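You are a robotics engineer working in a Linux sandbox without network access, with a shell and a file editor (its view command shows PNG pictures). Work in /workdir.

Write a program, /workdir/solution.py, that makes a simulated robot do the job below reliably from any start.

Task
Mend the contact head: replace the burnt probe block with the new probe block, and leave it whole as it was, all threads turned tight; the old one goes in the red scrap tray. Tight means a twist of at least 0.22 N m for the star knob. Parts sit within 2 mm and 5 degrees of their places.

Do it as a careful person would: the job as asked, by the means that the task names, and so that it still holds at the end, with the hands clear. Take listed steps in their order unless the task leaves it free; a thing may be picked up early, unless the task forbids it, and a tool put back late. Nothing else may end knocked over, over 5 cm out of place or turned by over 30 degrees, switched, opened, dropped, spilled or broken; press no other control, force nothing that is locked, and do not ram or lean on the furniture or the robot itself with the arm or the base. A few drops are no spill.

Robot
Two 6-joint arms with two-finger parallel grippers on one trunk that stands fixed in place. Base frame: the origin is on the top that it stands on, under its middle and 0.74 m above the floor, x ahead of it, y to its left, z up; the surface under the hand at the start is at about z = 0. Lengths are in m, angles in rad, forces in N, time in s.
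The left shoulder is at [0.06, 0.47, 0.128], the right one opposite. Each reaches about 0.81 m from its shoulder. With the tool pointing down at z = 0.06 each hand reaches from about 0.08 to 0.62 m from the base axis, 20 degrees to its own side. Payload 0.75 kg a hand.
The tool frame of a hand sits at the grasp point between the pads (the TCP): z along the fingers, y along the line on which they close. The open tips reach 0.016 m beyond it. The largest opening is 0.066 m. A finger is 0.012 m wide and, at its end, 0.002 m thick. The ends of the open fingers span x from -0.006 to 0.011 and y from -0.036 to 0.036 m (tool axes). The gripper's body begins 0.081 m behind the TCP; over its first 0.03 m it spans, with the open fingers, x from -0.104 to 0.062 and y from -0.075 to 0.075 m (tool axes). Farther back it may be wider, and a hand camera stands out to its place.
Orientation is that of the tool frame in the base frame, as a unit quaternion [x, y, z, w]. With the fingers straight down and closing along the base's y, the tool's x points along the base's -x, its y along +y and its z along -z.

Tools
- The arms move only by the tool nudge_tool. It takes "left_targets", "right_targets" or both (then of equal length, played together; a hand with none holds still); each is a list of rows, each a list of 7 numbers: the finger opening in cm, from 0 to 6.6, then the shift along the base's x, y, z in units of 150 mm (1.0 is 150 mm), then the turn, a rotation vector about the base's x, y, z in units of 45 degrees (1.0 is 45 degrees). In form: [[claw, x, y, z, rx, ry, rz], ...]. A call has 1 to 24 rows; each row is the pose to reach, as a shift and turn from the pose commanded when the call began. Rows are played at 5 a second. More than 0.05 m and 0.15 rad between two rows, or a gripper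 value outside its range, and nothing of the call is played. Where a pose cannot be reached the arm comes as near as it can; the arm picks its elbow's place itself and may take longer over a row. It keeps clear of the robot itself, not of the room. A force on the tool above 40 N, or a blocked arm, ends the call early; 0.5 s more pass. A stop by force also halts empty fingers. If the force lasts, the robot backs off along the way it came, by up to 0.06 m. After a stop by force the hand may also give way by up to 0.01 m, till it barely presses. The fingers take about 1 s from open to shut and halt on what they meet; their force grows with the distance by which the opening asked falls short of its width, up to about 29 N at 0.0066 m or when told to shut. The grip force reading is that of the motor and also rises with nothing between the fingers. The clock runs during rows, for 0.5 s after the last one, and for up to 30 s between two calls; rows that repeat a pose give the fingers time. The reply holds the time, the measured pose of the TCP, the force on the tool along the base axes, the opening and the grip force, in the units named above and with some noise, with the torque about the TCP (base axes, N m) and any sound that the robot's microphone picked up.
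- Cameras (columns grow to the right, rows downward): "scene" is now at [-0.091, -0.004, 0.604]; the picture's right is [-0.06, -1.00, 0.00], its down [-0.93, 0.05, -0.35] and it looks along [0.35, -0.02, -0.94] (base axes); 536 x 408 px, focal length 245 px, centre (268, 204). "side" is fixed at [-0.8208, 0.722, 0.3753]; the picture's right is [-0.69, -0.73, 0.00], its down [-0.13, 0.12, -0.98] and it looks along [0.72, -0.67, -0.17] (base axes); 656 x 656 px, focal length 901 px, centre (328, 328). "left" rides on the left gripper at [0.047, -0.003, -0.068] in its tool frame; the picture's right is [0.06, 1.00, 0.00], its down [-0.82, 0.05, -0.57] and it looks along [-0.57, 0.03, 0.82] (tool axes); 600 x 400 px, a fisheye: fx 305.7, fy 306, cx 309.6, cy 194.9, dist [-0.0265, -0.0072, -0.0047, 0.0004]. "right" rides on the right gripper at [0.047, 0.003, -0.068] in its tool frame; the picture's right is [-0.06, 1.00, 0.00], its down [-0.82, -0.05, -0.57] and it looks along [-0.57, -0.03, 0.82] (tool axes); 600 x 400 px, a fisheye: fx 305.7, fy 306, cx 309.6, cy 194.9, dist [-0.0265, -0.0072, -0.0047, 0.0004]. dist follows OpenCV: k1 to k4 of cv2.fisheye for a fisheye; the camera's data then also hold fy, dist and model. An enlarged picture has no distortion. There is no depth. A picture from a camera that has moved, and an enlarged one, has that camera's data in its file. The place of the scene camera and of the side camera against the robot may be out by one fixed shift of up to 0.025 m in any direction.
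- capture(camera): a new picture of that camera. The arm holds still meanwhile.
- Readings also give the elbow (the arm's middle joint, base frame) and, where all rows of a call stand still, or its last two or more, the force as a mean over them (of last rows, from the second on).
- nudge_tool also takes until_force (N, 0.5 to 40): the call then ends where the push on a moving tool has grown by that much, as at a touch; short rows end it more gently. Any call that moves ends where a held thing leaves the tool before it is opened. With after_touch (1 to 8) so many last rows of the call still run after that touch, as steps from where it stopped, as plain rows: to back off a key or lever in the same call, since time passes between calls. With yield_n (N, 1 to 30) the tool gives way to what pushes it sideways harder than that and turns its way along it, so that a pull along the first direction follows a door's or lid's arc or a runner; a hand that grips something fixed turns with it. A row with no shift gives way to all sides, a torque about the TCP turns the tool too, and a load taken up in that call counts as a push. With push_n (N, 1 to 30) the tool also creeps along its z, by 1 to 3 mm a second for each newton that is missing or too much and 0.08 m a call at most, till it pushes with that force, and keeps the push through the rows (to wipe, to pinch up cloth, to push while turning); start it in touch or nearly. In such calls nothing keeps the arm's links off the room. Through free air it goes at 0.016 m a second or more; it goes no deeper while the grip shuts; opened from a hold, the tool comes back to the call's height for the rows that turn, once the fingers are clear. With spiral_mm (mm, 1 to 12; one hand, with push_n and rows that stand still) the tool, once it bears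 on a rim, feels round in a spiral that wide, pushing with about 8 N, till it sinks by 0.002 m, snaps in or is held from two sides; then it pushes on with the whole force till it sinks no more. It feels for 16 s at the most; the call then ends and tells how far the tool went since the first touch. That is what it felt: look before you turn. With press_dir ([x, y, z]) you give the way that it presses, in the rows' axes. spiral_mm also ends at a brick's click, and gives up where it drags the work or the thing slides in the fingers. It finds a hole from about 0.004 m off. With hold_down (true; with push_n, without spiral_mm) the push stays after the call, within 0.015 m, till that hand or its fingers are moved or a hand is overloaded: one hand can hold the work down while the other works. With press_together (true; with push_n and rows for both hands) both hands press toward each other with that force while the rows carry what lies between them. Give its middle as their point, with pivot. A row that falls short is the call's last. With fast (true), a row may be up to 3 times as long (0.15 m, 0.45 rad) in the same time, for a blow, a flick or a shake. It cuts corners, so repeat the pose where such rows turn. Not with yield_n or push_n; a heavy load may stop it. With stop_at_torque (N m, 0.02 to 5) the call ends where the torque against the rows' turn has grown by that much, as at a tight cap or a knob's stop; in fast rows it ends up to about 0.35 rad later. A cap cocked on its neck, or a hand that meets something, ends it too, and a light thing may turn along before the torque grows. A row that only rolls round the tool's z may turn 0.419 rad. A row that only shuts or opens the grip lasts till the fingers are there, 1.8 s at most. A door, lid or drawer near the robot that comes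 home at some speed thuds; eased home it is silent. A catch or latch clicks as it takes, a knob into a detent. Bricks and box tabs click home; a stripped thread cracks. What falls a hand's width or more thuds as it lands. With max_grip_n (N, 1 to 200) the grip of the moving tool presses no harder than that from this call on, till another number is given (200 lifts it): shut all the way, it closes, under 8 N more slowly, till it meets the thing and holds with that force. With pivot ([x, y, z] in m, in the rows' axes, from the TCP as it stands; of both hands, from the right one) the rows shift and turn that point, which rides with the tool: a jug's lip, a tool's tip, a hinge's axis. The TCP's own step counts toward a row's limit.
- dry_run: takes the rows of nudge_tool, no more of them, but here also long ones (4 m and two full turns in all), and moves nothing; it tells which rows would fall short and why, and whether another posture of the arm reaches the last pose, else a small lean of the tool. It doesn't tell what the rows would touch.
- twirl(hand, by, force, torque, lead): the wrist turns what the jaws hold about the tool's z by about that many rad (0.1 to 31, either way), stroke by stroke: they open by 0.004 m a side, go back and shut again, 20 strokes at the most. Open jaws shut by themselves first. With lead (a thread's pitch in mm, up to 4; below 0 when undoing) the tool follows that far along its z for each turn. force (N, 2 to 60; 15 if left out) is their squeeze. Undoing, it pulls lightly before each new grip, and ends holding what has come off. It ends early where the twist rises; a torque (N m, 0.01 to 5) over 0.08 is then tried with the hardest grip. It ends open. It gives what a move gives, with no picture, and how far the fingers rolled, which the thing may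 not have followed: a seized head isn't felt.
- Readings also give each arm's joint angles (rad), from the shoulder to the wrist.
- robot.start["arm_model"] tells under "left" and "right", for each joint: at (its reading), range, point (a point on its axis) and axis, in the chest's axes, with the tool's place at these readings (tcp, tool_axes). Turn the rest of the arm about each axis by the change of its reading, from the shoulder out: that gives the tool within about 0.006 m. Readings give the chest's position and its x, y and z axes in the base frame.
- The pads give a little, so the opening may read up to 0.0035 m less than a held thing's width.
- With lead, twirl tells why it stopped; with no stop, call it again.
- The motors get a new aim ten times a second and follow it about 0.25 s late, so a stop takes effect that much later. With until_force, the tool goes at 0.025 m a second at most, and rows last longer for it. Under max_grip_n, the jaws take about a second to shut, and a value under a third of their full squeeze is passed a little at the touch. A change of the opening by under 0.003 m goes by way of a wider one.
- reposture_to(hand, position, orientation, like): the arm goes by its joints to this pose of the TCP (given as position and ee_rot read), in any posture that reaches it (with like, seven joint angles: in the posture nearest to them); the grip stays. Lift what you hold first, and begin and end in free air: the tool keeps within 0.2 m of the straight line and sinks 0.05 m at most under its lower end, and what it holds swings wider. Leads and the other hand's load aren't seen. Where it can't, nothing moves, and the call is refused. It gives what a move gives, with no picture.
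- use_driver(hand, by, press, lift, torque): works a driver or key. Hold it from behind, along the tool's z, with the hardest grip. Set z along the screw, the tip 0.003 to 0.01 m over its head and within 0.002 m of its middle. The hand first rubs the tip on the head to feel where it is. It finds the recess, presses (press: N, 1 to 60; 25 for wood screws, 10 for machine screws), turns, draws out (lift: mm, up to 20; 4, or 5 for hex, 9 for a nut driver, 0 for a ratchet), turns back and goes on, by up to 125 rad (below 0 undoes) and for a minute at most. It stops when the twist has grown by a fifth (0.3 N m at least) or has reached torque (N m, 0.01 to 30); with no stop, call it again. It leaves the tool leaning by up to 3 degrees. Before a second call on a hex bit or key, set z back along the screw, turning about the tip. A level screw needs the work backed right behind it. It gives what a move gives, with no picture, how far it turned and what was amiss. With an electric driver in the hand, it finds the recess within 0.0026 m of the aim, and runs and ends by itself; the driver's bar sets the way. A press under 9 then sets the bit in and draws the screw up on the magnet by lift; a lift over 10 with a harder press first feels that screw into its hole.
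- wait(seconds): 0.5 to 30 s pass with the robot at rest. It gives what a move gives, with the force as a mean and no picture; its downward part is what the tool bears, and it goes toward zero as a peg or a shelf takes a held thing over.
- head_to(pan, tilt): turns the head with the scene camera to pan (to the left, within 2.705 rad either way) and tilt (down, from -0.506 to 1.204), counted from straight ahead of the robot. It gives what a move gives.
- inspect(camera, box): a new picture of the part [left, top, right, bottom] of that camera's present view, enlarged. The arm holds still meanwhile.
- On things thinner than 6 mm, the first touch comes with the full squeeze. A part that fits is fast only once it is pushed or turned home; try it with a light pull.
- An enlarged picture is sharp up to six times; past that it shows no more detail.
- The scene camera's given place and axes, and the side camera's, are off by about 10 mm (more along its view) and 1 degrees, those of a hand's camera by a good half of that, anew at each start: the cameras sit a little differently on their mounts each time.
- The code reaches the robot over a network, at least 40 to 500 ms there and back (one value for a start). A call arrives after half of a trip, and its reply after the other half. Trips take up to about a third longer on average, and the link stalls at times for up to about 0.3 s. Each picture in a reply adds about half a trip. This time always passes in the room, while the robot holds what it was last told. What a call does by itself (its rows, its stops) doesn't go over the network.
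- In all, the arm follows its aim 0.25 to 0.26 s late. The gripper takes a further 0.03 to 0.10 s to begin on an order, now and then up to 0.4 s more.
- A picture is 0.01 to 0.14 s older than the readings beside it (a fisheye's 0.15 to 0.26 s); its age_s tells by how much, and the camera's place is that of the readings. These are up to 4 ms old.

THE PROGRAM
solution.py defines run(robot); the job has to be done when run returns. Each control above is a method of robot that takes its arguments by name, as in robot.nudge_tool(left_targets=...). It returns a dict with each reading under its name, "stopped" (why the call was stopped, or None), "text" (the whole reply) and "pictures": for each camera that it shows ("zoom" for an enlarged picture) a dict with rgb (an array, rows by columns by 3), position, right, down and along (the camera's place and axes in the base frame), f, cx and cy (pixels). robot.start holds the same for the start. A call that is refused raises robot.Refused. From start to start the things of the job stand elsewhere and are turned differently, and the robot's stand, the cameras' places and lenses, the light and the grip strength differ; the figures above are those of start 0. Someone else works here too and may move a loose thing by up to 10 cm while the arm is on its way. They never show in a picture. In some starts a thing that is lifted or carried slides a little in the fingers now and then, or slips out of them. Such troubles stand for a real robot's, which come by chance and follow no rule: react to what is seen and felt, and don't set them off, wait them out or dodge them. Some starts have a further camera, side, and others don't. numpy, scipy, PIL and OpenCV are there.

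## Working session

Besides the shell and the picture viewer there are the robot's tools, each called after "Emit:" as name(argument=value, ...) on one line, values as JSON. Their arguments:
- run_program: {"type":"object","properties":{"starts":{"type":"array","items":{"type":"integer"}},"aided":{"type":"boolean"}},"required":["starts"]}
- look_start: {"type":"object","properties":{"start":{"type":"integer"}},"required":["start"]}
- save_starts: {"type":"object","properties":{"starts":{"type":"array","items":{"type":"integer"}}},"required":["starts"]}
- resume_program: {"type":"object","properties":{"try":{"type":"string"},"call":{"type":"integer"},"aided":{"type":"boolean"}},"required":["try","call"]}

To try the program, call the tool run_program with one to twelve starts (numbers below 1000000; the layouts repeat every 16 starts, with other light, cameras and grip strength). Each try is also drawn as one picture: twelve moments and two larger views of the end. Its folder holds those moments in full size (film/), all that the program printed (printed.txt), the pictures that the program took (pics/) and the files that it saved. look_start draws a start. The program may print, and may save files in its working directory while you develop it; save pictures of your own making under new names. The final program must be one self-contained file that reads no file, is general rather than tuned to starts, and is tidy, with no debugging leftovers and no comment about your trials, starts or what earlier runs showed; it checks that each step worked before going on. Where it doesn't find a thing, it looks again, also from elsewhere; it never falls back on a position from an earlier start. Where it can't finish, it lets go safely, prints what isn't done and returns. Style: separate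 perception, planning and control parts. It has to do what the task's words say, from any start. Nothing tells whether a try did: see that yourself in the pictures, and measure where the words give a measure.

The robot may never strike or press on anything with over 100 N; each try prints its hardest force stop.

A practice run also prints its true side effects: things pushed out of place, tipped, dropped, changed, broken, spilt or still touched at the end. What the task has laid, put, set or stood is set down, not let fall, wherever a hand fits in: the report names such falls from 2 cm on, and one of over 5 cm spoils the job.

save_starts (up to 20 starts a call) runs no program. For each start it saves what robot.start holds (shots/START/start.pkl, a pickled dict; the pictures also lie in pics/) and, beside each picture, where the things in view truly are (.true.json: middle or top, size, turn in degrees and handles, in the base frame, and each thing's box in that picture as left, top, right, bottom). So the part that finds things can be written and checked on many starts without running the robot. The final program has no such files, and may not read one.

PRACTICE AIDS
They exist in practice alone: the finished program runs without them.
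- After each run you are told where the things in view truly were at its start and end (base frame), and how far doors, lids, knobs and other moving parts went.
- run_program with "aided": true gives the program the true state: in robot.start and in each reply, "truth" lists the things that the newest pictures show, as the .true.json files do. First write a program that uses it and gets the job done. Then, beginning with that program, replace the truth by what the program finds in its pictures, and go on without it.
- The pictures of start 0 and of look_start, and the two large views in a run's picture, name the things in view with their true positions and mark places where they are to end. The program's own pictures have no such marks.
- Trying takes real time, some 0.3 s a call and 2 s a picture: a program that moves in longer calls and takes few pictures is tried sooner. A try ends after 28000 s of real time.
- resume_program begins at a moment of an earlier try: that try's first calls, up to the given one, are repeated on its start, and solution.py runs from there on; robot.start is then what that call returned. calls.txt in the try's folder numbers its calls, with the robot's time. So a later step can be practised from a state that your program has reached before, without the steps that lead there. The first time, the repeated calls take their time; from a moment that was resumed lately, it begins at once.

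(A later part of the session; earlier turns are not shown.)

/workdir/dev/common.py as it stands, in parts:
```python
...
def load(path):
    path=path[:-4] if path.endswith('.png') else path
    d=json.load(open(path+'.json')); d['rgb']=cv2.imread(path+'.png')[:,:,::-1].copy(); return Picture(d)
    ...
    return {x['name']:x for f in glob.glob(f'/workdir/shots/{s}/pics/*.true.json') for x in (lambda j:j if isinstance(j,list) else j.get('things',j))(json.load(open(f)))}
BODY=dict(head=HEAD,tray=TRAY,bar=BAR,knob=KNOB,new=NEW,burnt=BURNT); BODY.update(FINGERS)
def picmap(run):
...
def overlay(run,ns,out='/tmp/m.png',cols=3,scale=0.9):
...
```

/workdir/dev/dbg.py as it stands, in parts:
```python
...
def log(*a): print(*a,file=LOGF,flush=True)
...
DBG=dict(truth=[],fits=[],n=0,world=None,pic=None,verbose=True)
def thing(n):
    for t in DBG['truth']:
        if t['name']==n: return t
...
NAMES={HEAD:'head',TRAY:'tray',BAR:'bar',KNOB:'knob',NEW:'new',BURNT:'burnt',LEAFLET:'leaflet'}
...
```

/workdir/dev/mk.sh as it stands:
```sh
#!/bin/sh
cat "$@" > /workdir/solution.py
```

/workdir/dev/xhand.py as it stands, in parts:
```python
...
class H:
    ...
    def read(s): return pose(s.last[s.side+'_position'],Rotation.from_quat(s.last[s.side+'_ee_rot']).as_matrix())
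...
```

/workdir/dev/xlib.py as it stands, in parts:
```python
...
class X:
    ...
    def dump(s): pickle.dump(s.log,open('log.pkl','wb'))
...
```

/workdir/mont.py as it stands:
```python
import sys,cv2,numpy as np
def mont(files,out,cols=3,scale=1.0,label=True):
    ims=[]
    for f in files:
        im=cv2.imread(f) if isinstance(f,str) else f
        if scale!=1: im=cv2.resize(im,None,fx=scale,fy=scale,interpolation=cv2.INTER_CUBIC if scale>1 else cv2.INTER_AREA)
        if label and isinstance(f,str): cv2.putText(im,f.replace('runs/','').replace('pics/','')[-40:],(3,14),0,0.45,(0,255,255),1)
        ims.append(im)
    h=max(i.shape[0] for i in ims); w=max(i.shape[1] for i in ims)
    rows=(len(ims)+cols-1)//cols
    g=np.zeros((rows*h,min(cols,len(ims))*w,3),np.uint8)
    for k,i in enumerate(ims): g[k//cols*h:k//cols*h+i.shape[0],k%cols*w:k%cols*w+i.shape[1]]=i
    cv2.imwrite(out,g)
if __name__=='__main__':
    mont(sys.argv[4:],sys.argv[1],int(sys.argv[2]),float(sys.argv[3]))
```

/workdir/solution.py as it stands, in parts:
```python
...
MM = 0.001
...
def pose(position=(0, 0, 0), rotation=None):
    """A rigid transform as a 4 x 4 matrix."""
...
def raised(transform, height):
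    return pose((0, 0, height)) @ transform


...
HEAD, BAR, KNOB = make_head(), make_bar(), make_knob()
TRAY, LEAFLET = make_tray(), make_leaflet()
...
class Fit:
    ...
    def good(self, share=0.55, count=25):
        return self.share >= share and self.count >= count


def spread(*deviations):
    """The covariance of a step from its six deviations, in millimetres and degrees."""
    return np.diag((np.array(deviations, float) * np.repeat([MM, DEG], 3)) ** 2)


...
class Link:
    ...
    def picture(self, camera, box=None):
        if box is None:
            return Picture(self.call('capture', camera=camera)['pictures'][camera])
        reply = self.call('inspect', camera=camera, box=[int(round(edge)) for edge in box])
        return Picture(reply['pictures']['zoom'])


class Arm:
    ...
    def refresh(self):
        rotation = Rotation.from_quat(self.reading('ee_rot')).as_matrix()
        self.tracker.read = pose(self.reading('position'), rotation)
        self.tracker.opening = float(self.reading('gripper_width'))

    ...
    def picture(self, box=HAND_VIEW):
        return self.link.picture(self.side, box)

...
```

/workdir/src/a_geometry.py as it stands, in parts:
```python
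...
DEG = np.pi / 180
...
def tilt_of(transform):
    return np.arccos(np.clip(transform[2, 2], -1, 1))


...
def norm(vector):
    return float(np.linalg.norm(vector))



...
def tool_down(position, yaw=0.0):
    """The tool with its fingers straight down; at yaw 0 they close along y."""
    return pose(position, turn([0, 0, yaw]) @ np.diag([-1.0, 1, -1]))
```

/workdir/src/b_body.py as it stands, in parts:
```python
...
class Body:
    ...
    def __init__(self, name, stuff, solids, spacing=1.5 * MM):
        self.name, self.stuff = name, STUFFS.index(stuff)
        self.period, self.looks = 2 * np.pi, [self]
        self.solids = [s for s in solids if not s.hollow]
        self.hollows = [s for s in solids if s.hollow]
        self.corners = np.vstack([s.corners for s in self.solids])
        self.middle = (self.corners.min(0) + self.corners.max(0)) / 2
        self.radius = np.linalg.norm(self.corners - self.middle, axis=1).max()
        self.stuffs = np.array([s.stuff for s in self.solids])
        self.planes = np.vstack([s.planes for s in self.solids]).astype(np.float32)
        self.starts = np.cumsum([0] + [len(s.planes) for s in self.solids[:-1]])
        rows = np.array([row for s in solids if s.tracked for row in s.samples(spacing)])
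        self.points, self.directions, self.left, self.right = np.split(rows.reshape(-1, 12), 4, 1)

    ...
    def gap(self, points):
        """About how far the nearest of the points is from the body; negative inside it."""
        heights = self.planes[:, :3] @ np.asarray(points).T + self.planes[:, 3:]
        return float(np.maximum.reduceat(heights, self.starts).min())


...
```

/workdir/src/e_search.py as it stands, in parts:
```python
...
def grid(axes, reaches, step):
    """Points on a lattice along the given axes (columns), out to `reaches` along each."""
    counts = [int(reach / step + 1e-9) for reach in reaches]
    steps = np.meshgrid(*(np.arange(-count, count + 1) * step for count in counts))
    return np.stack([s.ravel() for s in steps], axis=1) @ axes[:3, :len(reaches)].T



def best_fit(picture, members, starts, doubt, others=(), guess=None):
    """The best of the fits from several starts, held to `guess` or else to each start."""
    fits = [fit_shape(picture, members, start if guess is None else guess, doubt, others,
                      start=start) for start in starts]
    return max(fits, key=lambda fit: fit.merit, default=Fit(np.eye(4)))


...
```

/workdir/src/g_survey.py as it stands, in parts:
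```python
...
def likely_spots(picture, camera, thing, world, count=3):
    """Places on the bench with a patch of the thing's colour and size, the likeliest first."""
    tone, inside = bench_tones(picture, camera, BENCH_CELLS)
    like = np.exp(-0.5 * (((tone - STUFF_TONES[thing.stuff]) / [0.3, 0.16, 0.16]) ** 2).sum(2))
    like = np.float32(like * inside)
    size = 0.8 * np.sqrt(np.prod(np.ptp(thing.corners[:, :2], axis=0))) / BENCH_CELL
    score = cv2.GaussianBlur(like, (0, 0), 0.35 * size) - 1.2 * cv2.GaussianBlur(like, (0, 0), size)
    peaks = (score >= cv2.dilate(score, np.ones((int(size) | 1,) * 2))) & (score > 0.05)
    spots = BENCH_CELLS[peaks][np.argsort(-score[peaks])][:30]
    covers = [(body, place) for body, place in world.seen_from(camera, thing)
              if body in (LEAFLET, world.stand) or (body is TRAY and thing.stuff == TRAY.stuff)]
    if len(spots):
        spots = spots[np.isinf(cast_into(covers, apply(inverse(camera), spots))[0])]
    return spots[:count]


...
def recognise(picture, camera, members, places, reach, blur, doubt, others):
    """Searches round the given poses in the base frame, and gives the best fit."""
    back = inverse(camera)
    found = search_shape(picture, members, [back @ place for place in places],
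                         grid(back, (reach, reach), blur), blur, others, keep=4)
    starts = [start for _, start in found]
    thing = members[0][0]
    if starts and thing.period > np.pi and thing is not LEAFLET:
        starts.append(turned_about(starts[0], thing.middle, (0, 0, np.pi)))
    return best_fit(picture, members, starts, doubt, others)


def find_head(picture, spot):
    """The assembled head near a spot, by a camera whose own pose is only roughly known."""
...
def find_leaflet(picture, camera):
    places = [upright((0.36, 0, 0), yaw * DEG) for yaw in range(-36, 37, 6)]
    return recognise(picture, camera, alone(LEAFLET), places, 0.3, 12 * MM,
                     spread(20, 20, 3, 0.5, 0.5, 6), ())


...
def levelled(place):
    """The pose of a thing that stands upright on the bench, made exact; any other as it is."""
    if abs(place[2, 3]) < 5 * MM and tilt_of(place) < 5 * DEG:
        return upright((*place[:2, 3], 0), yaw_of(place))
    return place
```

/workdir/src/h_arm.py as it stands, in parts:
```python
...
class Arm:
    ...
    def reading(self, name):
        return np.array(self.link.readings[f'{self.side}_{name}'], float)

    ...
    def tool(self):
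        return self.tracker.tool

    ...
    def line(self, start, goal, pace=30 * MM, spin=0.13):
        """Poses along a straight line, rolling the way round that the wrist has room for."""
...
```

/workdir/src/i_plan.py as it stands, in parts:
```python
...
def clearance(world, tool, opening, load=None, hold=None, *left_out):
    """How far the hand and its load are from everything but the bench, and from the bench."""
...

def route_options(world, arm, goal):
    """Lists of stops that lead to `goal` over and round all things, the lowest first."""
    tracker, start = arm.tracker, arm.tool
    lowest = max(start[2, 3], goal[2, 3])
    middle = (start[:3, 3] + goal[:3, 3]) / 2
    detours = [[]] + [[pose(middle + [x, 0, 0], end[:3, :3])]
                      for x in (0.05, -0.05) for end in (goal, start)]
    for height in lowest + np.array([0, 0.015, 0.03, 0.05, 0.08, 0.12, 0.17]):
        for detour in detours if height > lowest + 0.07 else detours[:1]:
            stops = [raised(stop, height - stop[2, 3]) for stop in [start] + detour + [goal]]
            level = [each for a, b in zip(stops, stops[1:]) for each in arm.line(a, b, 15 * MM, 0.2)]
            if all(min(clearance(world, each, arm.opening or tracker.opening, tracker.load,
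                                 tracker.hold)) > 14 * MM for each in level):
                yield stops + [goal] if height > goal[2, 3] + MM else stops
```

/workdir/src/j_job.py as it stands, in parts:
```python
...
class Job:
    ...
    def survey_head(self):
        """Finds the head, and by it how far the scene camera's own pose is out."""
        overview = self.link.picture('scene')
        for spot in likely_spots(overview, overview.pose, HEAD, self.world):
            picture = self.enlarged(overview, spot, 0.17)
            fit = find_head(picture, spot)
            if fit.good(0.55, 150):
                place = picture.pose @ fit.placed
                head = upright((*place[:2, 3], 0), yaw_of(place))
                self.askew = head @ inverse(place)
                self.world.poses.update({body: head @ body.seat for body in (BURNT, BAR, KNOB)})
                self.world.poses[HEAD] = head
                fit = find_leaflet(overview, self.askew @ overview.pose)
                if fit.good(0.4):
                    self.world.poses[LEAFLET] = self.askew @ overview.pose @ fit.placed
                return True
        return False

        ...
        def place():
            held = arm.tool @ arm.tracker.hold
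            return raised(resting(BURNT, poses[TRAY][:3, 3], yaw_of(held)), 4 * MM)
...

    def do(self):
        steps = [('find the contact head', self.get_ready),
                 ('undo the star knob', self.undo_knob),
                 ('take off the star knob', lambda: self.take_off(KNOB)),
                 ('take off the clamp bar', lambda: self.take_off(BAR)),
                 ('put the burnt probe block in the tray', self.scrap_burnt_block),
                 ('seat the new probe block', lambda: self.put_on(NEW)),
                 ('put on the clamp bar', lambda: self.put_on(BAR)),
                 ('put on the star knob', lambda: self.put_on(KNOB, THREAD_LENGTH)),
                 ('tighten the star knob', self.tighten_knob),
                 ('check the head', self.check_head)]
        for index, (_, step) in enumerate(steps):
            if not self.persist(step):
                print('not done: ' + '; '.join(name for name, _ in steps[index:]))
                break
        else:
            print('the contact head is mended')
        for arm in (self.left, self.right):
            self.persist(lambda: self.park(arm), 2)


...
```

View /workdir/runs/013_start0/film.png

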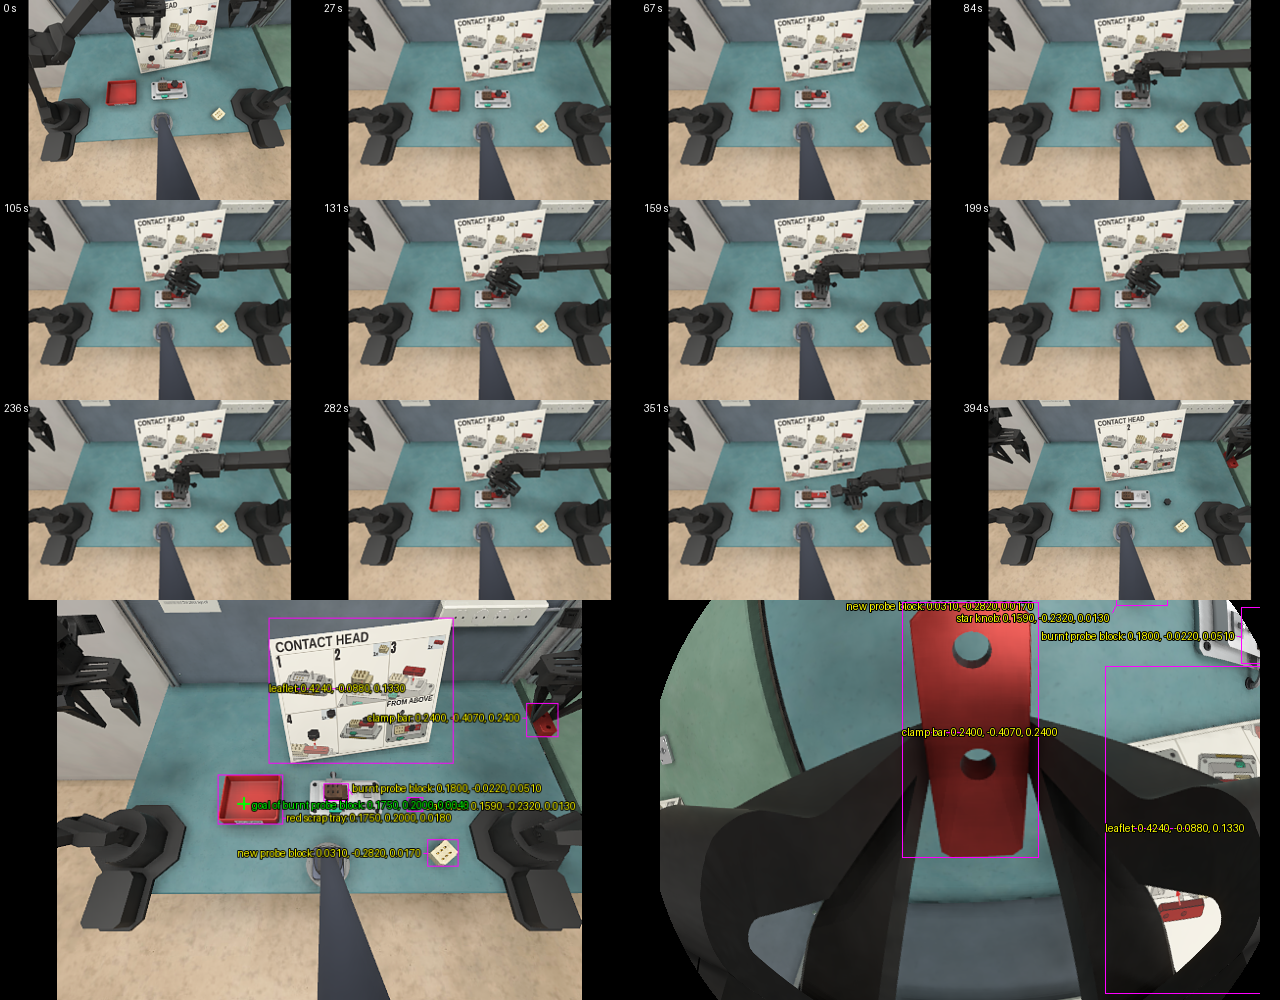

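```bash
cd /workdir && python3 - <<'E'
import re
p='src/b_body.py'; s=open(p).read()
s=s.replace('''        heights = self.planes[:, :3] @ np.asarray(points).T + self.planes[:, 3:]
        return float(np.maximum.reduceat(heights, self.starts).min())
''','''        points = np.asarray(points)
        outside = np.linalg.norm(np.maximum(np.abs(points - self.middle) - self.size / 2, 0), axis=1)
        if outside.min() > 0.06:
            return float(outside.min())
        heights = self.planes[:, :3] @ points.T + self.planes[:, 3:]
        gaps = np.maximum.reduceat(heights, self.starts).min(0)
        return float(np.where(outside > 0, np.maximum(gaps, outside), gaps).min())
''')
s=s.replace('''        self.middle = (self.corners.min(0) + self.corners.max(0)) / 2
''','''        self.size = np.ptp(self.corners, axis=0)
        self.middle = self.corners.min(0) + self.size / 2
''')
open(p,'w').write(s)
p='src/g_survey.py'; s=open(p).read()
s=s.replace("np.prod(np.ptp(thing.corners[:, :2], axis=0))","np.prod(thing.size[:2])")
open(p,'w').write(s)
E
python3 dev/p1.py | head -12; dev/mk.sh src/*.py dev/dbg.py
```

```text
[array([0.06  , 0.4701, 0.0801]), array([ 0.06  , -0.4699,  0.0801])]
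235 1.0759556293487549
[ 302.1 -191.9    0. ] [  0.   0. -45.]
[ 282.1 -211.9    0. ] [  0.   0. -45.]
[ 262.1 -231.9    0. ] [  0.   0. -45.]
[  60. -171.    0.] [0. 0. 0.]
[ 300. -191.    0.] [0. 0. 0.]
[0. 0. 0.] [0. 0. 0.]
[0. 0. 0.] [ 0.  0. -0.]
[0.26, -0.2, 0] {'robot': 0.082, 'contact head': 0.036, 'burnt probe block': 0.136, 'star knob': 0.065, 'new probe block': 0.19, 'leaflet': 0.103}
   0 -36 {'robot': 0.171, 'contac': 0.04, 'burnt ': 0.058, 'star k': 0.037, 'new pr': 0.153, 'leafle': 0.082}
   45 -81 {'robot': 0.163, 'contac': 0.033, 'burnt ': 0.058, 'star k': 0.04, 'new pr': 0.151, 'leafle': 0.085}
```

Emit:
run_program(starts=[0,2], aided=true)

```text
start 0: the program ran to its end; ended at 410 s after 285 calls; force stops 0; side effects: none; picture: runs/014_start0/film.png
truly, at the start (base frame, m): new probe block middle [0.031, -0.282, 0.017], turned -54.0 degrees; clamp bar middle [0.18, -0.077, 0.054], turned -90.0 degrees; star knob middle [0.18, -0.074, 0.073], turned -90.0 degrees; burnt probe block middle [0.18, -0.022, 0.051], turned -90.0 degrees; scrap tray top [0.175, 0.2, 0.004], turned -90.0 degrees; leaflet middle [0.424, -0.088, 0.133], turned -80.0 degrees; red scrap tray middle [0.175, 0.2, 0.018], turned -90.0 degrees
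truly, at the end (base frame, m): new probe block middle [0.031, -0.282, 0.017], turned -54.0 degrees; clamp bar middle [0.06, -0.171, 0.006], turned -89.0 degrees; star knob middle [0.159, -0.23, 0.013], turned 151.0 degrees; burnt probe block middle [0.18, -0.022, 0.051], turned -90.0 degrees; scrap tray top [0.175, 0.2, 0.004], turned -90.0 degrees; red scrap tray middle [0.175, 0.2, 0.018], turned -90.0 degrees; leaflet middle [0.424, -0.088, 0.133], turned -80.0 degrees
trying again: no clear way was found for the left hand
trying again: no clear way was found for the left hand
trying again: no clear way was found for the left hand
trying again: no clear way was found for the left hand
trying again: no clear way was found for the left hand
trying again: no clear way was found for the left hand
not done: put the burnt probe block in the tray; seat the new probe block; put on the clamp bar; put on the star knob; tighten the star knob; check the head

start 2: the program ran to its end; ended at 475 s after 310 calls; force stops 0; side effects: none; picture: runs/014_start2/film.png
truly, at the start (base frame, m): new probe block middle [0.269, -0.108, 0.017], turned 34.0 degrees; clamp bar middle [0.18, -0.077, 0.054], turned -90.0 degrees; star knob middle [0.18, -0.074, 0.073], turned -90.0 degrees; burnt probe block middle [0.18, -0.022, 0.051], turned -90.0 degrees; scrap tray top [0.175, 0.2, 0.004], turned -90.0 degrees; leaflet middle [0.45, 0.044, 0.133], turned -85.0 degrees; red scrap tray middle [0.175, 0.2, 0.018], turned -90.0 degrees
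truly, at the end (base frame, m): new probe block middle [0.269, -0.108, 0.017], turned 34.0 degrees; clamp bar middle [0.159, -0.235, 0.006], turned -89.0 degrees; star knob middle [0.059, -0.192, 0.013], turned 152.0 degrees; burnt probe block middle [0.18, -0.022, 0.051], turned -90.0 degrees; scrap tray top [0.175, 0.2, 0.004], turned -90.0 degrees; red scrap tray middle [0.175, 0.2, 0.018], turned -90.0 degrees; leaflet middle [0.45, 0.044, 0.133], turned -85.0 degrees
trying again: no clear way was found for the left hand
trying again: no clear way was found for the left hand
trying again: no clear way was found for the left hand
trying again: no clear way was found for the left hand
trying again: no clear way was found for the left hand
trying again: no clear way was found for the left hand
not done: put the burnt probe block in the tray; seat the new probe block; put on the clamp bar; put on the star knob; tighten the star knob; check the head
```

```bash
cd /workdir; for s in 0 2; do grep -A22 '>> scrap_burnt' runs/014_start$s/log.txt | head -28 | cut -c1-200; echo; grep recognise runs/014_start$s/log.txt; done
```

```text
#226 >> scrap_burnt_block t=380 real=399
#229 travel [  63.  -325.5  254.7] [ 1.8  0.9 -0.4] F[-0.6 -0.8 -1.8] T[0.04 0.04 0.01] w47.0 g0
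#229 >> get_bearings t=386 real=403
   #231 cannot reach [191.5  -0.6 170. ] [  0.   0. -90.]
   #232 cannot reach [191.5  -0.6 170. ] [  0.   0. -90.]
   #233 cannot reach [191.5  -0.6 170. ] [  0.   0. -90.]
   #234 cannot reach [191.5  -0.6 170. ] [  0.   0. -90.]
   #235 cannot reach [191.5  -0.6 170. ] [  0.   0. -90.]
   #236 cannot reach [191.5  -0.6 170. ] [  0.   0. -90.]
   #237 cannot reach [191.5  -0.6 170. ] [  0.   0. -90.]
   #238 cannot reach [191.5  -0.6 170. ] [  0.   0. -90.]
#238 TROUBLE in travel: no clear way was found for the left hand
#238 >> back_off t=387 real=408
#238 >> scrap_burnt_block t=387 real=408
#238 >> get_bearings t=387 real=408
   #240 cannot reach [191.5  -0.6 170. ] [  0.   0. -90.]
   #241 cannot reach [191.5  -0.6 170. ] [  0.   0. -90.]
   #242 cannot reach [191.5  -0.6 170. ] [  0.   0. -90.]
   #243 cannot reach [191.5  -0.6 170. ] [  0.   0. -90.]
   #244 cannot reach [191.5  -0.6 170. ] [  0.   0. -90.]
   #245 cannot reach [191.5  -0.6 170. ] [  0.   0. -90.]
   #246 cannot reach [191.5  -0.6 170. ] [  0.   0. -90.]
   #247 cannot reach [191.5  -0.6 170. ] [  0.   0. -90.]
#247 TROUBLE in travel: no clear way was found for the left hand
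#247 >> back_off t=391 real=412
#247 >> scrap_burnt_block t=391 real=412
#247 >> get_bearings t=391 real=412
   #249 cannot reach [191.5  -0.6 170. ] [  0.   0. -90.]

   #7 recognise contact head 0.17 144 mid [ 478. -298.   40.] [ 0. -0. 71.] true None
   #8 recognise contact head 0.16 149 mid [552.  64.  47.] [  0.   0. -79.] true None
   #9 recognise contact head 0.93 933 mid [202. -69.  46.] [-1. -0.  0.] true None
   #9 recognise leaflet 0.92 165 mid [ 433. -107.  139.] [ 0.  0. 10.] true [424. -88. 133.] y9 t0
   #11 recognise scrap tray 0.50 104 mid [192. 182.  12.] [-0. -0. -0.] true [175. 200.  18.] y0 t0
   #13 recognise new probe block 0.97 362 mid [  37. -304.   12.] [-1.  1. 36.] true [  31. -282.   17.] y36 t0
#251 >> scrap_burnt_block t=443 real=455
#254 travel [  66.2 -320.1  256.5] [1.6 0.  0.9] F[1.2 1.3 1.3] T[ 0.    0.01 -0.02] w47.3 g0
#254 >> get_bearings t=450 real=459
   #256 cannot reach [194.5  -3.3 170. ] [  0.   0. -90.]
   #257 cannot reach [194.5  -3.3 170. ] [  0.   0. -90.]
   #258 cannot reach [194.5  -3.3 170. ] [  0.   0. -90.]
   #259 cannot reach [194.5  -3.3 170. ] [  0.   0. -90.]
   #260 cannot reach [194.5  -3.3 170. ] [  0.   0. -90.]
   #261 cannot reach [194.5  -3.3 170. ] [  0.   0. -90.]
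   #262 cannot reach [194.5  -3.3 170. ] [  0.   0. -90.]
   #263 cannot reach [194.5  -3.3 170. ] [  0.   0. -90.]
#263 TROUBLE in travel: no clear way was found for the left hand
#263 >> back_off t=451 real=463
#263 >> scrap_burnt_block t=451 real=463
#263 >> get_bearings t=451 real=463
   #265 cannot reach [194.5  -3.3 170. ] [  0.   0. -90.]
   #266 cannot reach [194.5  -3.3 170. ] [  0.   0. -90.]
   #267 cannot reach [194.5  -3.3 170. ] [  0.   0. -90.]
   #268 cannot reach [194.5  -3.3 170. ] [  0.   0. -90.]
   #269 cannot reach [194.5  -3.3 170. ] [  0.   0. -90.]
   #270 cannot reach [194.5  -3.3 170. ] [  0.   0. -90.]
   #271 cannot reach [194.5  -3.3 170. ] [  0.   0. -90.]
   #272 cannot reach [194.5  -3.3 170. ] [  0.   0. -90.]
#272 TROUBLE in travel: no clear way was found for the left hand
#272 >> back_off t=455 real=468
#272 >> scrap_burnt_block t=455 real=468
#272 >> get_bearings t=455 real=468
   #274 cannot reach [194.5  -3.3 170. ] [  0.   0. -90.]

   #7 recognise contact head 0.17 161 mid [512. 225.  56.] [  1.  -1. -71.] true None
   #8 recognise contact head 0.26 229 mid [ 485. -134.   23.] [ 1. -1. 79.] true None
   #9 recognise contact head 0.95 933 mid [199. -52.  45.] [ 1. -0. -1.] true None
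   #9 recognise leaflet 0.99 178 mid [459.  39. 137.] [0. 0. 5.] true None
   #11 recognise scrap tray 1.00 207 mid [186. 201.  10.] [  1.  -0. 179.] true [175. 200.  18.] y0 t0
   #13 recognise new probe block 1.00 364 mid [ 274. -112.   13.] [ -1.  -0. 123.] true [ 269. -108.   17.] y124 t0
```

```bash
cd /workdir && sed -n 226,234p runs/014_start0/calls.txt | cut -c1-200; cat > dev/x1.py <<'E'
def run(robot):
    job=Job(robot); arm=job.left
    print(arm.tool.round(3), arm.aim.round(2), arm.reading('joint angles'))
    for goal in (tool_down((0.19,0.0,0.25),-90*DEG),tool_down((0.19,0.0,0.25),0),tool_down((0.19,0.0,0.17),-90*DEG),tool_down((0.19,0.05,0.25),-90*DEG)):
        poses=arm.line(arm.tool,goal)
        rows=arm.rows(arm.tracker.read,poses[:24])
        print(len(poses),np.round(rows[-1],2),robot.dry_run(left_targets=rows)['text'][:900])
E
dev/mk.sh src/*.py dev/x1.py
```

```text
226 380.5 s inspect
227 381.1 s dry_run
228 383.3 s nudge_tool
229 386.7 s nudge_tool
230 387.7 s nudge_tool
231 388.0 s dry_run
232 388.3 s dry_run
233 388.6 s dry_run
234 388.9 s dry_run
```

Emit:
resume_program(try="014_start0", call=5)

```text
start 0: the program ran to its end; ended at 10 s after 4 calls; force stops 0; side effects: none; picture: runs/015_start0/film.png
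truly, at the start (base frame, m): new probe block middle [0.031, -0.282, 0.017], turned -54.0 degrees; clamp bar middle [0.18, -0.077, 0.054], turned -90.0 degrees; star knob middle [0.18, -0.074, 0.073], turned -90.0 degrees; burnt probe block middle [0.18, -0.022, 0.051], turned -90.0 degrees; scrap tray top [0.175, 0.2, 0.004], turned -90.0 degrees; leaflet middle [0.424, -0.088, 0.133], turned -80.0 degrees; red scrap tray middle [0.175, 0.2, 0.018], turned -90.0 degrees
truly, at the end (base frame, m): new probe block middle [0.031, -0.282, 0.017], turned -54.0 degrees; clamp bar middle [0.18, -0.077, 0.054], turned -90.0 degrees; star knob middle [0.18, -0.074, 0.073], turned -90.0 degrees; burnt probe block middle [0.18, -0.022, 0.051], turned -90.0 degrees; scrap tray top [0.175, 0.2, 0.004], turned -90.0 degrees; red scrap tray middle [0.175, 0.2, 0.018], turned -90.0 degrees; leaflet middle [0.424, -0.088, 0.133], turned -80.0 degrees
[[-1.     0.002 -0.008  0.237]
 [ 0.002  1.     0.004  0.403]
 [ 0.008  0.004 -1.     0.317]
 [ 0.     0.     0.     1.   ]] [[-1.  0.  0.]
 [ 0.  1.  0.]
 [ 0.  0. -1.]] [ 0.365 -0.504  0.     1.745  0.     1.911  0.363]
14 [ 6.6  -0.31 -2.68 -0.45  0.   -0.01 -2.  ] every row is in reach
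14 [ 6.6  -0.31 -2.68 -0.45 -0.01 -0.01  0.  ] every row is in reach
15 [ 6.6  -0.31 -2.68 -0.98  0.   -0.01 -2.  ] every row is in reach
13 [ 6.6  -0.31 -2.35 -0.45  0.   -0.01 -2.  ] every row is in reach
```

```bash
cd /workdir && python3 - <<'E'
p='src/i_plan.py'; s=open(p).read()
a=s.index('def route_options'); 
s=s[:a]+'''def route_options(world, arm, goal):
    """Lists of stops that lead to `goal` over and round all things, the lowest first."""
    tracker, start = arm.tracker, arm.tool
    ends = start[2, 3], goal[2, 3]
    heights = [min(ends)] + [max(ends) + rise for rise in (0, 0.015, 0.03, 0.05, 0.08, 0.12)]
    middle = (start[:3, 3] + goal[:3, 3]) / 2
    detours = [[pose(middle + [x, 0, 0], end[:3, :3])] for x in (0.05, -0.05) for end in (goal, start)]
    for detour in [[]] + detours:
        for height in heights:
            stops = [raised(stop, max(height - stop[2, 3], 0)) for stop in [start] + detour + [goal]]
            way = [each for a, b in zip(stops, stops[1:]) for each in arm.line(a, b, 15 * MM, 0.2)]
            if all(min(clearance(world, each, arm.opening or tracker.opening, tracker.load,
                                 tracker.hold)) > 14 * MM for each in way):
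                yield stops + [goal]
'''
open(p,'w').write(s)
p='src/j_job.py'; s=open(p).read()
s=s.replace('''        overview = self.link.picture('scene')
        for spot in likely_spots(overview, overview.pose, HEAD, self.world):
''','''        overview = self.link.picture('scene')
        fit = find_leaflet(overview, overview.pose)
        if fit.good(0.4):
            self.world.poses[LEAFLET] = overview.pose @ fit.placed
        for spot in likely_spots(overview, overview.pose, HEAD, self.world):
''')
s=s.replace('''                fit = find_leaflet(overview, self.askew @ overview.pose)
                if fit.good(0.4):
                    self.world.poses[LEAFLET] = self.askew @ overview.pose @ fit.placed
''','''                if LEAFLET in self.world.poses:
                    self.world.poses[LEAFLET] = self.askew @ self.world.poses[LEAFLET]
''')
s=s.replace('''    def do(self):
        steps = [(''','''    def do(self, first=0):
        steps = [(''')
s=s.replace("            if not self.persist(step):\n","            if index >= first and not self.persist(step):\n")
open(p,'w').write(s)
p='src/g_survey.py'; s=open(p).read()
s=s.replace("spread(20, 20, 3, 0.5, 0.5, 6), ())","spread(20, 20, 15, 1, 1, 6), ())")
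open(p,'w').write(s)
E
cat >> dev/dbg.py <<'E'

# ---- state snapshots for resuming
import io as _io
def _named(job):
    d=dict(NAMES); d={v:k for k,v in d.items()}; d.update(stand=job.world.stand,world=job.world,link=job.link,left=job.left,right=job.right,ltr=job.left.tracker,rtr=job.right.tracker); return d
def snapshot(job):
    d=_named(job); ids={id(v):k for k,v in d.items()}
    class P(pickle.Pickler):
        def persistent_id(s,o): return ids.get(id(o))
    b=_io.BytesIO(); P(b).dump([o.__dict__ for o in (job,job.world,job.left,job.right,job.left.tracker,job.right.tracker)]); return b.getvalue()
def restore(job,blob):
    d=_named(job)
    class U(pickle.Unpickler):
        def persistent_load(s,k): return d[k]
    for o,st in zip((job,job.world,job.left,job.right,job.left.tracker,job.right.tracker),U(_io.BytesIO(blob)).load()): o.__dict__.update(st)
    job.left.refresh(); job.right.refresh(); DBG['world']=job.world
SNAPS=[]
_persist=Job.persist
def persist(self,step,*a,**k):
    def inner():
        SNAPS.append((DBG['n'],DBG.get('step',0),snapshot(self))); pickle.dump(SNAPS,open('snaps.pkl','wb'))
        log('#%d SNAP step %d'%(DBG['n'],DBG.get('step',0))); step()
    r=_persist(self,inner,*a,**k); DBG['step']=DBG.get('step',0)+1; return r
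Job.persist=persist
E
cat > dev/res.py <<'E'
# usage: res.py run call  -> solution.py that resumes from that snapshot
import sys,pickle,base64,subprocess
run,n=sys.argv[1],int(sys.argv[2])
S=[s for s in pickle.load(open(f'/workdir/runs/{run}/snaps.pkl','rb')) if s[0]==n][0]
subprocess.run('cd /workdir; dev/mk.sh src/*.py dev/dbg.py '+' '.join(sys.argv[3:]),shell=True)
open('/workdir/solution.py','a').write(f'''
def run(robot):
    import base64
    job=Job(robot); restore(job,base64.b64decode({base64.b64encode(S[2])!r})); DBG['n']={n}; DBG['step']={S[1]}
    job.do({S[1]})
''')
E
cat > /tmp/o.py <<'E'
exec(open('/workdir/dev/common.py').read())
overlay(sys.argv[1],[int(a) for a in sys.argv[2:]],cols=min(3,len(sys.argv)-2))
E
cp /tmp/o.py dev/ov.py; python3 dev/ov.py 014_start0 11 13; dev/mk.sh src/*.py dev/dbg.py
```

```text
Traceback (most recent call last):
  File "/workdir/dev/ov.py", line 2, in <module>
    overlay(sys.argv[1],[int(a) for a in sys.argv[2:]],cols=min(3,len(sys.argv)-2))
    ~~~~~~~^^^^^^^^^^^^^^^^^^^^^^^^^^^^^^^^^^^^^^^^^^^^^^^^^^^^^^^^^^^^^^^^^^^^^^^^
  File "<string>", line 31, in overlay
  File "<string>", line 28, in fits
KeyError: 'leaflet'
```

View /tmp/m.png

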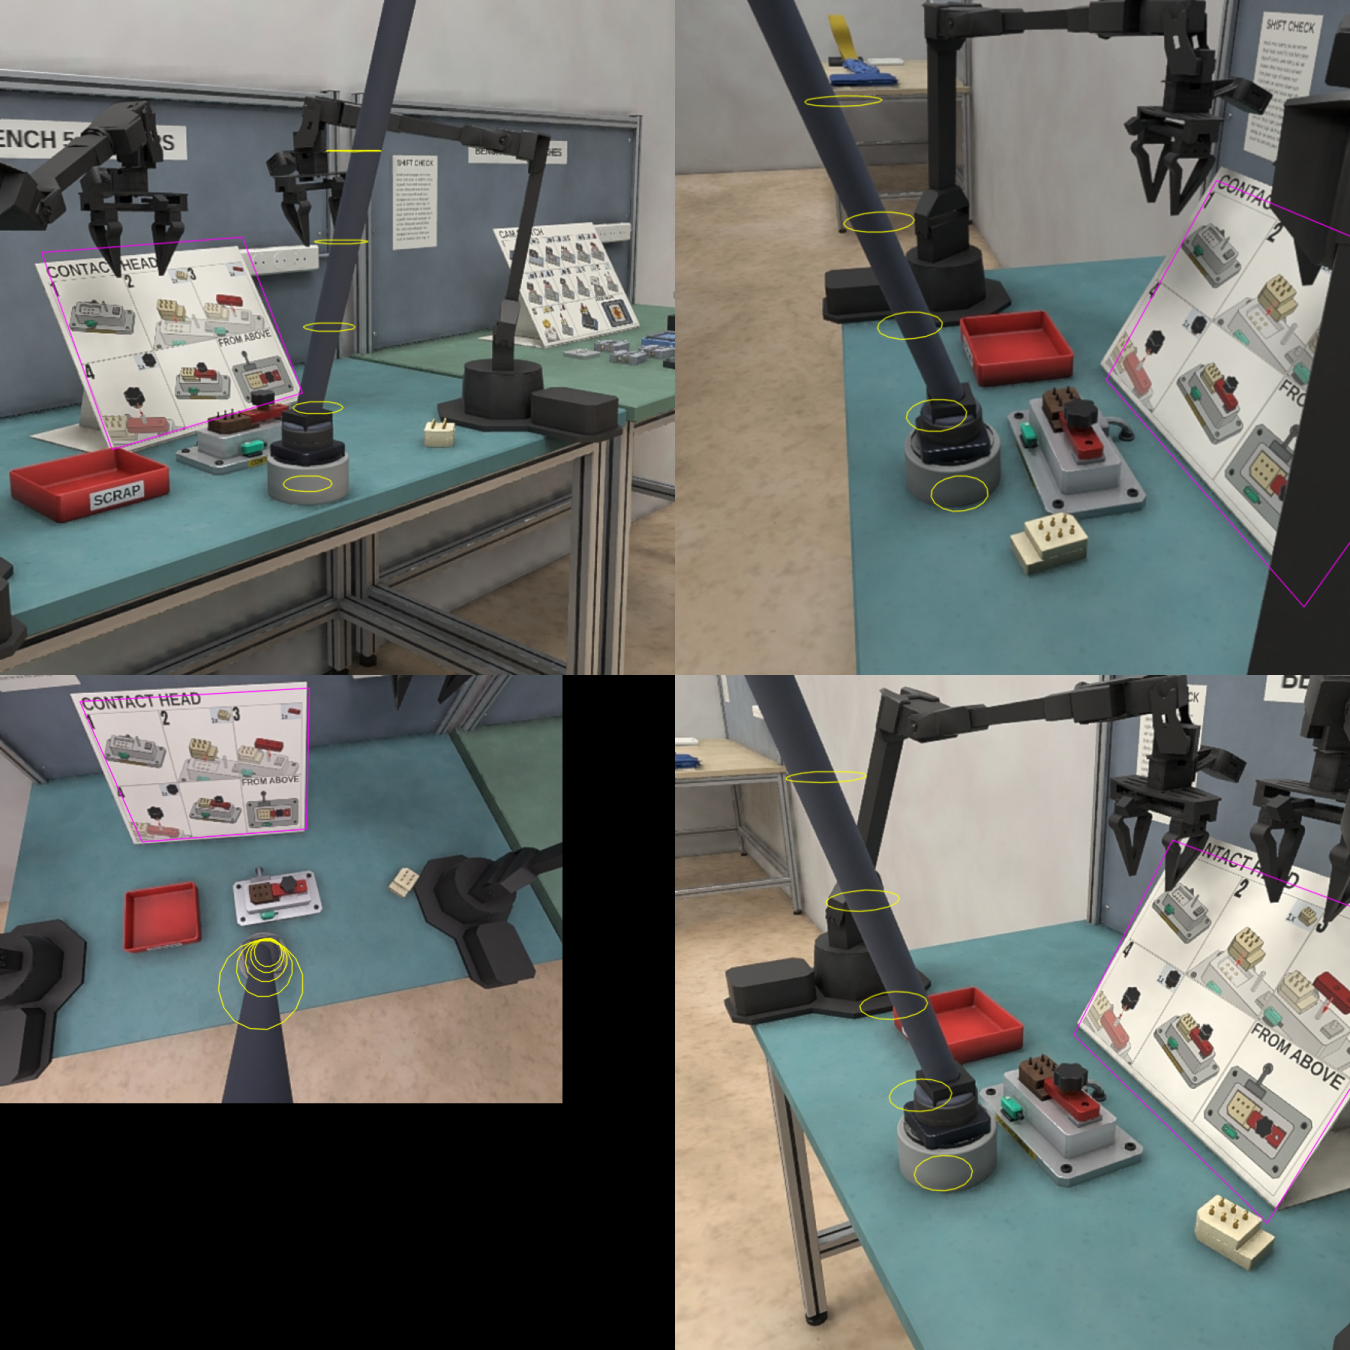

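```bash
cd /workdir && sed -i 's/new=NEW,burnt=BURNT)/new=NEW,burnt=BURNT,leaflet=LEAFLET)/' dev/common.py && python3 dev/ov.py 014_start0 11 13
```

```text
(no output)
```

View /tmp/m.png

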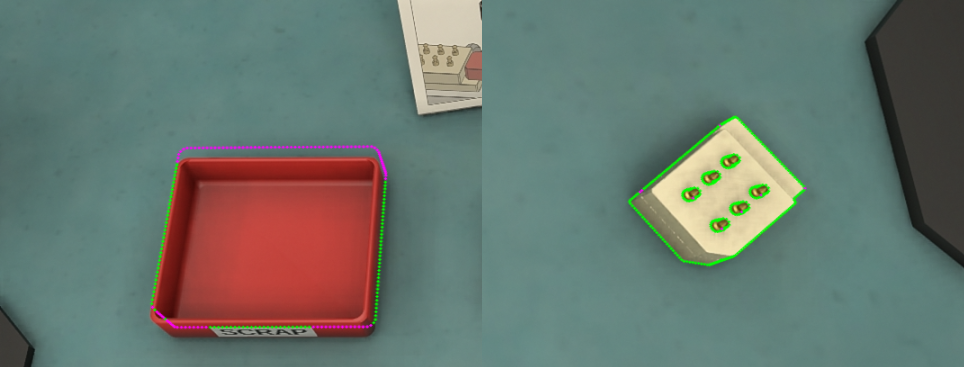

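```bash
cd /workdir && python3 - <<'E'
p='src/g_survey.py'; s=open(p).read()
s=s.replace('''    return best_fit(picture, members, starts, doubt, others)


def find_head''','''    fit = best_fit(picture, members, starts, doubt, others)
    if fit.good(0.3) and not fit.good(0.85):
        starts = [pose(shift) @ fit.placed for shift in grid(back, (1.5 * blur,) * 2, 1.5 * blur)]
        fit = best_fit(picture, members, starts, doubt, others)
    return fit


def find_head''')
s=s.replace("if abs(place[2, 3]) < 5 * MM and tilt_of(place) < 5 * DEG:","if abs(place[2, 3]) < 9 * MM and tilt_of(place) < 5 * DEG:")
open(p,'w').write(s)
E
dev/mk.sh src/*.py dev/dbg.py
```

```text
(no output)
```

Emit:
run_program(starts=[0,1,2,3,4,5], aided=true)

```text
start 0: the program ran to its end; ended at 831 s after 589 calls; force stops 0; side effects: none; picture: runs/016_start0/film.png
truly, at the start (base frame, m): new probe block middle [0.031, -0.282, 0.017], turned -54.0 degrees; clamp bar middle [0.18, -0.077, 0.054], turned -90.0 degrees; star knob middle [0.18, -0.074, 0.073], turned -90.0 degrees; burnt probe block middle [0.18, -0.022, 0.051], turned -90.0 degrees; scrap tray top [0.175, 0.2, 0.004], turned -90.0 degrees; leaflet middle [0.424, -0.088, 0.133], turned -80.0 degrees; red scrap tray middle [0.175, 0.2, 0.018], turned -90.0 degrees
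truly, at the end (base frame, m): new probe block middle [0.18, -0.022, 0.051], turned -90.0 degrees; clamp bar middle [0.18, -0.077, 0.054], turned -90.0 degrees; star knob middle [0.18, -0.074, 0.072], turned 116.0 degrees; burnt probe block middle [0.169, 0.2, 0.021], turned -89.0 degrees; scrap tray top [0.175, 0.2, 0.004], turned -90.0 degrees; red scrap tray middle [0.175, 0.2, 0.018], turned -90.0 degrees; leaflet middle [0.424, -0.088, 0.133], turned -80.0 degrees
star knob tightened to about 0.41 N m
trying again: the clamp bar is not in its seat
trying again: the clamp bar is not in its seat
trying again: the clamp bar is not in its seat
trying again: the clamp bar is not in its seat
trying again: the clamp bar is not in its seat
trying again: the clamp bar is not in its seat
not done: check the head

start 1: the program ran to its end; ended at 1124 s after 699 calls; force stops 0; side effects: none; picture: runs/016_start1/film.png
truly, at the start (base frame, m): new probe block middle [0.116, -0.343, 0.017], turned 132.0 degrees; clamp bar middle [0.13, -0.077, 0.054], turned -90.0 degrees; star knob middle [0.13, -0.074, 0.073], turned -90.0 degrees; burnt probe block middle [0.13, -0.022, 0.051], turned -90.0 degrees; scrap tray top [0.125, 0.2, 0.004], turned -90.0 degrees; leaflet middle [0.406, 0.054, 0.133], turned -95.0 degrees; red scrap tray middle [0.125, 0.2, 0.018], turned -90.0 degrees
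truly, at the end (base frame, m): new probe block middle [0.13, -0.022, 0.051], turned -90.0 degrees; clamp bar middle [0.13, -0.077, 0.054], turned -90.0 degrees; star knob middle [0.13, -0.074, 0.072], turned 114.0 degrees; burnt probe block middle [0.127, 0.199, 0.021], turned -89.0 degrees; scrap tray top [0.125, 0.2, 0.004], turned -90.0 degrees; red scrap tray middle [0.125, 0.2, 0.018], turned -90.0 degrees; leaflet middle [0.406, 0.054, 0.133], turned -95.0 degrees
trying again: the clamp bar is not where it was
star knob tightened to about 0.41 N m
trying again: the clamp bar is not in its seat
trying again: the clamp bar is not in its seat
trying again: the clamp bar is not in its seat
trying again: the clamp bar is not in its seat
trying again: the clamp bar is not in its seat
trying again: the clamp bar is not in its seat
not done: check the head

start 2: the program ran to its end; ended at 1680 s after 1345 calls; force stops 0; side effects: none; picture: runs/016_start2/film.png
truly, at the start (base frame, m): new probe block middle [0.269, -0.108, 0.017], turned 34.0 degrees; clamp bar middle [0.18, -0.077, 0.054], turned -90.0 degrees; star knob middle [0.18, -0.074, 0.073], turned -90.0 degrees; burnt probe block middle [0.18, -0.022, 0.051], turned -90.0 degrees; scrap tray top [0.175, 0.2, 0.004], turned -90.0 degrees; leaflet middle [0.45, 0.044, 0.133], turned -85.0 degrees; red scrap tray middle [0.175, 0.2, 0.018], turned -90.0 degrees
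truly, at the end (base frame, m): new probe block middle [0.18, -0.022, 0.051], turned -90.0 degrees; clamp bar middle [0.18, -0.077, 0.054], turned -90.0 degrees; star knob middle [0.18, -0.074, 0.072], turned 116.0 degrees; burnt probe block middle [0.175, 0.203, 0.021], turned -89.0 degrees; scrap tray top [0.175, 0.2, 0.004], turned -90.0 degrees; red scrap tray middle [0.175, 0.2, 0.018], turned -90.0 degrees; leaflet middle [0.45, 0.044, 0.133], turned -85.0 degrees
trying again: the new probe block is not in its seat
trying again: the clamp bar did not go into its seat
trying again: the clamp bar did not go into its seat
trying again: the clamp bar did not go into its seat
star knob tightened to about 0.42 N m
trying again: the clamp bar is not in its seat
trying again: the clamp bar is not in its seat
trying again: the clamp bar is not in its seat
trying again: the clamp bar is not in its seat
trying again: the clamp bar is not in its seat
trying again: the clamp bar is not in its seat
not done: check the head

start 3: the program ran to its end; ended at 1327 s after 1356 calls; force stops 0; side effects: ch bar is still touched; picture: runs/016_start3/film.png
truly, at the start (base frame, m): new probe block middle [0.068, -0.131, 0.017], turned -171.0 degrees; clamp bar middle [0.13, -0.027, 0.054], turned -90.0 degrees; star knob middle [0.13, -0.024, 0.073], turned -90.0 degrees; burnt probe block middle [0.13, 0.028, 0.051], turned -90.0 degrees; scrap tray top [0.125, 0.25, 0.004], turned -90.0 degrees; leaflet middle [0.346, -0.005, 0.133], turned -86.0 degrees; red scrap tray middle [0.125, 0.25, 0.018], turned -90.0 degrees
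truly, at the end (base frame, m): new probe block middle [0.13, 0.028, 0.051], turned -90.0 degrees; clamp bar middle [0.236, -0.393, 0.247], turned -180.0 degrees; star knob middle [0.173, -0.203, 0.013], turned 148.0 degrees; burnt probe block middle [0.127, 0.249, 0.021], turned -89.0 degrees; scrap tray top [0.125, 0.25, 0.004], turned -90.0 degrees; red scrap tray middle [0.125, 0.25, 0.018], turned -90.0 degrees; leaflet middle [0.346, -0.005, 0.133], turned -86.0 degrees
trying again: the clamp bar did not go into its seat
trying again: the clamp bar did not go into its seat
trying again: the clamp bar did not go into its seat
trying again: the clamp bar did not go into its seat
trying again: the clamp bar did not go into its seat
trying again: the clamp bar did not go into its seat
not done: put on the clamp bar; put on the star knob; tighten the star knob; check the head

start 4: the program ran to its end; ended at 201 s after 46 calls; force stops 0; side effects: none; picture: runs/016_start4/film.png
truly, at the start (base frame, m): new probe block middle [0.154, -0.125, 0.017], turned 175.0 degrees; clamp bar middle [0.18, -0.027, 0.054], turned -90.0 degrees; star knob middle [0.18, -0.024, 0.073], turned -90.0 degrees; burnt probe block middle [0.18, 0.028, 0.051], turned -90.0 degrees; scrap tray top [0.175, 0.25, 0.004], turned -90.0 degrees; red scrap tray middle [0.175, 0.25, 0.018], turned -90.0 degrees; leaflet middle [0.501, -0.021, 0.133], turned -96.0 degrees
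truly, at the end (base frame, m): new probe block middle [0.154, -0.125, 0.017], turned 175.0 degrees; clamp bar middle [0.18, -0.027, 0.054], turned -90.0 degrees; star knob middle [0.18, -0.024, 0.073], turned -90.0 degrees; burnt probe block middle [0.18, 0.028, 0.051], turned -90.0 degrees; scrap tray top [0.175, 0.25, 0.004], turned -90.0 degrees; red scrap tray middle [0.175, 0.25, 0.018], turned -90.0 degrees
trying again: the contact head was not found
trying again: the contact head was not found
trying again: the contact head was not found
trying again: the contact head was not found
trying again: the contact head was not found
trying again: the contact head was not found
not done: find the contact head; undo the star knob; take off the star knob; take off the clamp bar; put the burnt probe block in the tray; seat the new probe block; put on the clamp bar; put on the star knob; tighten the star knob; check the head

start 5: the program ran to its end; ended at 384 s after 265 calls; force stops 0; side effects: none; picture: runs/016_start5/film.png
truly, at the start (base frame, m): new probe block middle [0.163, -0.257, 0.017], turned -5.0 degrees; clamp bar middle [0.18, -0.077, 0.054], turned -90.0 degrees; star knob middle [0.18, -0.074, 0.073], turned -90.0 degrees; burnt probe block middle [0.18, -0.022, 0.051], turned -90.0 degrees; scrap tray top [0.175, 0.2, 0.004], turned -90.0 degrees; leaflet middle [0.47, -0.019, 0.133], turned -94.0 degrees; red scrap tray middle [0.175, 0.2, 0.018], turned -90.0 degrees
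truly, at the end (base frame, m): new probe block middle [0.163, -0.257, 0.017], turned -5.0 degrees; clamp bar middle [0.278, -0.214, 0.006], turned -135.0 degrees; star knob middle [0.061, -0.193, 0.013], turned 150.0 degrees; burnt probe block middle [0.127, 0.077, 0.02], turned -171.0 degrees; scrap tray top [0.175, 0.208, 0.004], turned -90.0 degrees; red scrap tray middle [0.175, 0.208, 0.018], turned -90.0 degrees
trying again: the burnt probe block slipped out of the fingers
trying again: the burnt probe block was not found
trying again: the burnt probe block was not found
trying again: the burnt probe block was not found
trying again: the burnt probe block was not found
trying again: the burnt probe block was not found
not done: put the burnt probe block in the tray; seat the new probe block; put on the clamp bar; put on the star knob; tighten the star knob; check the head
```

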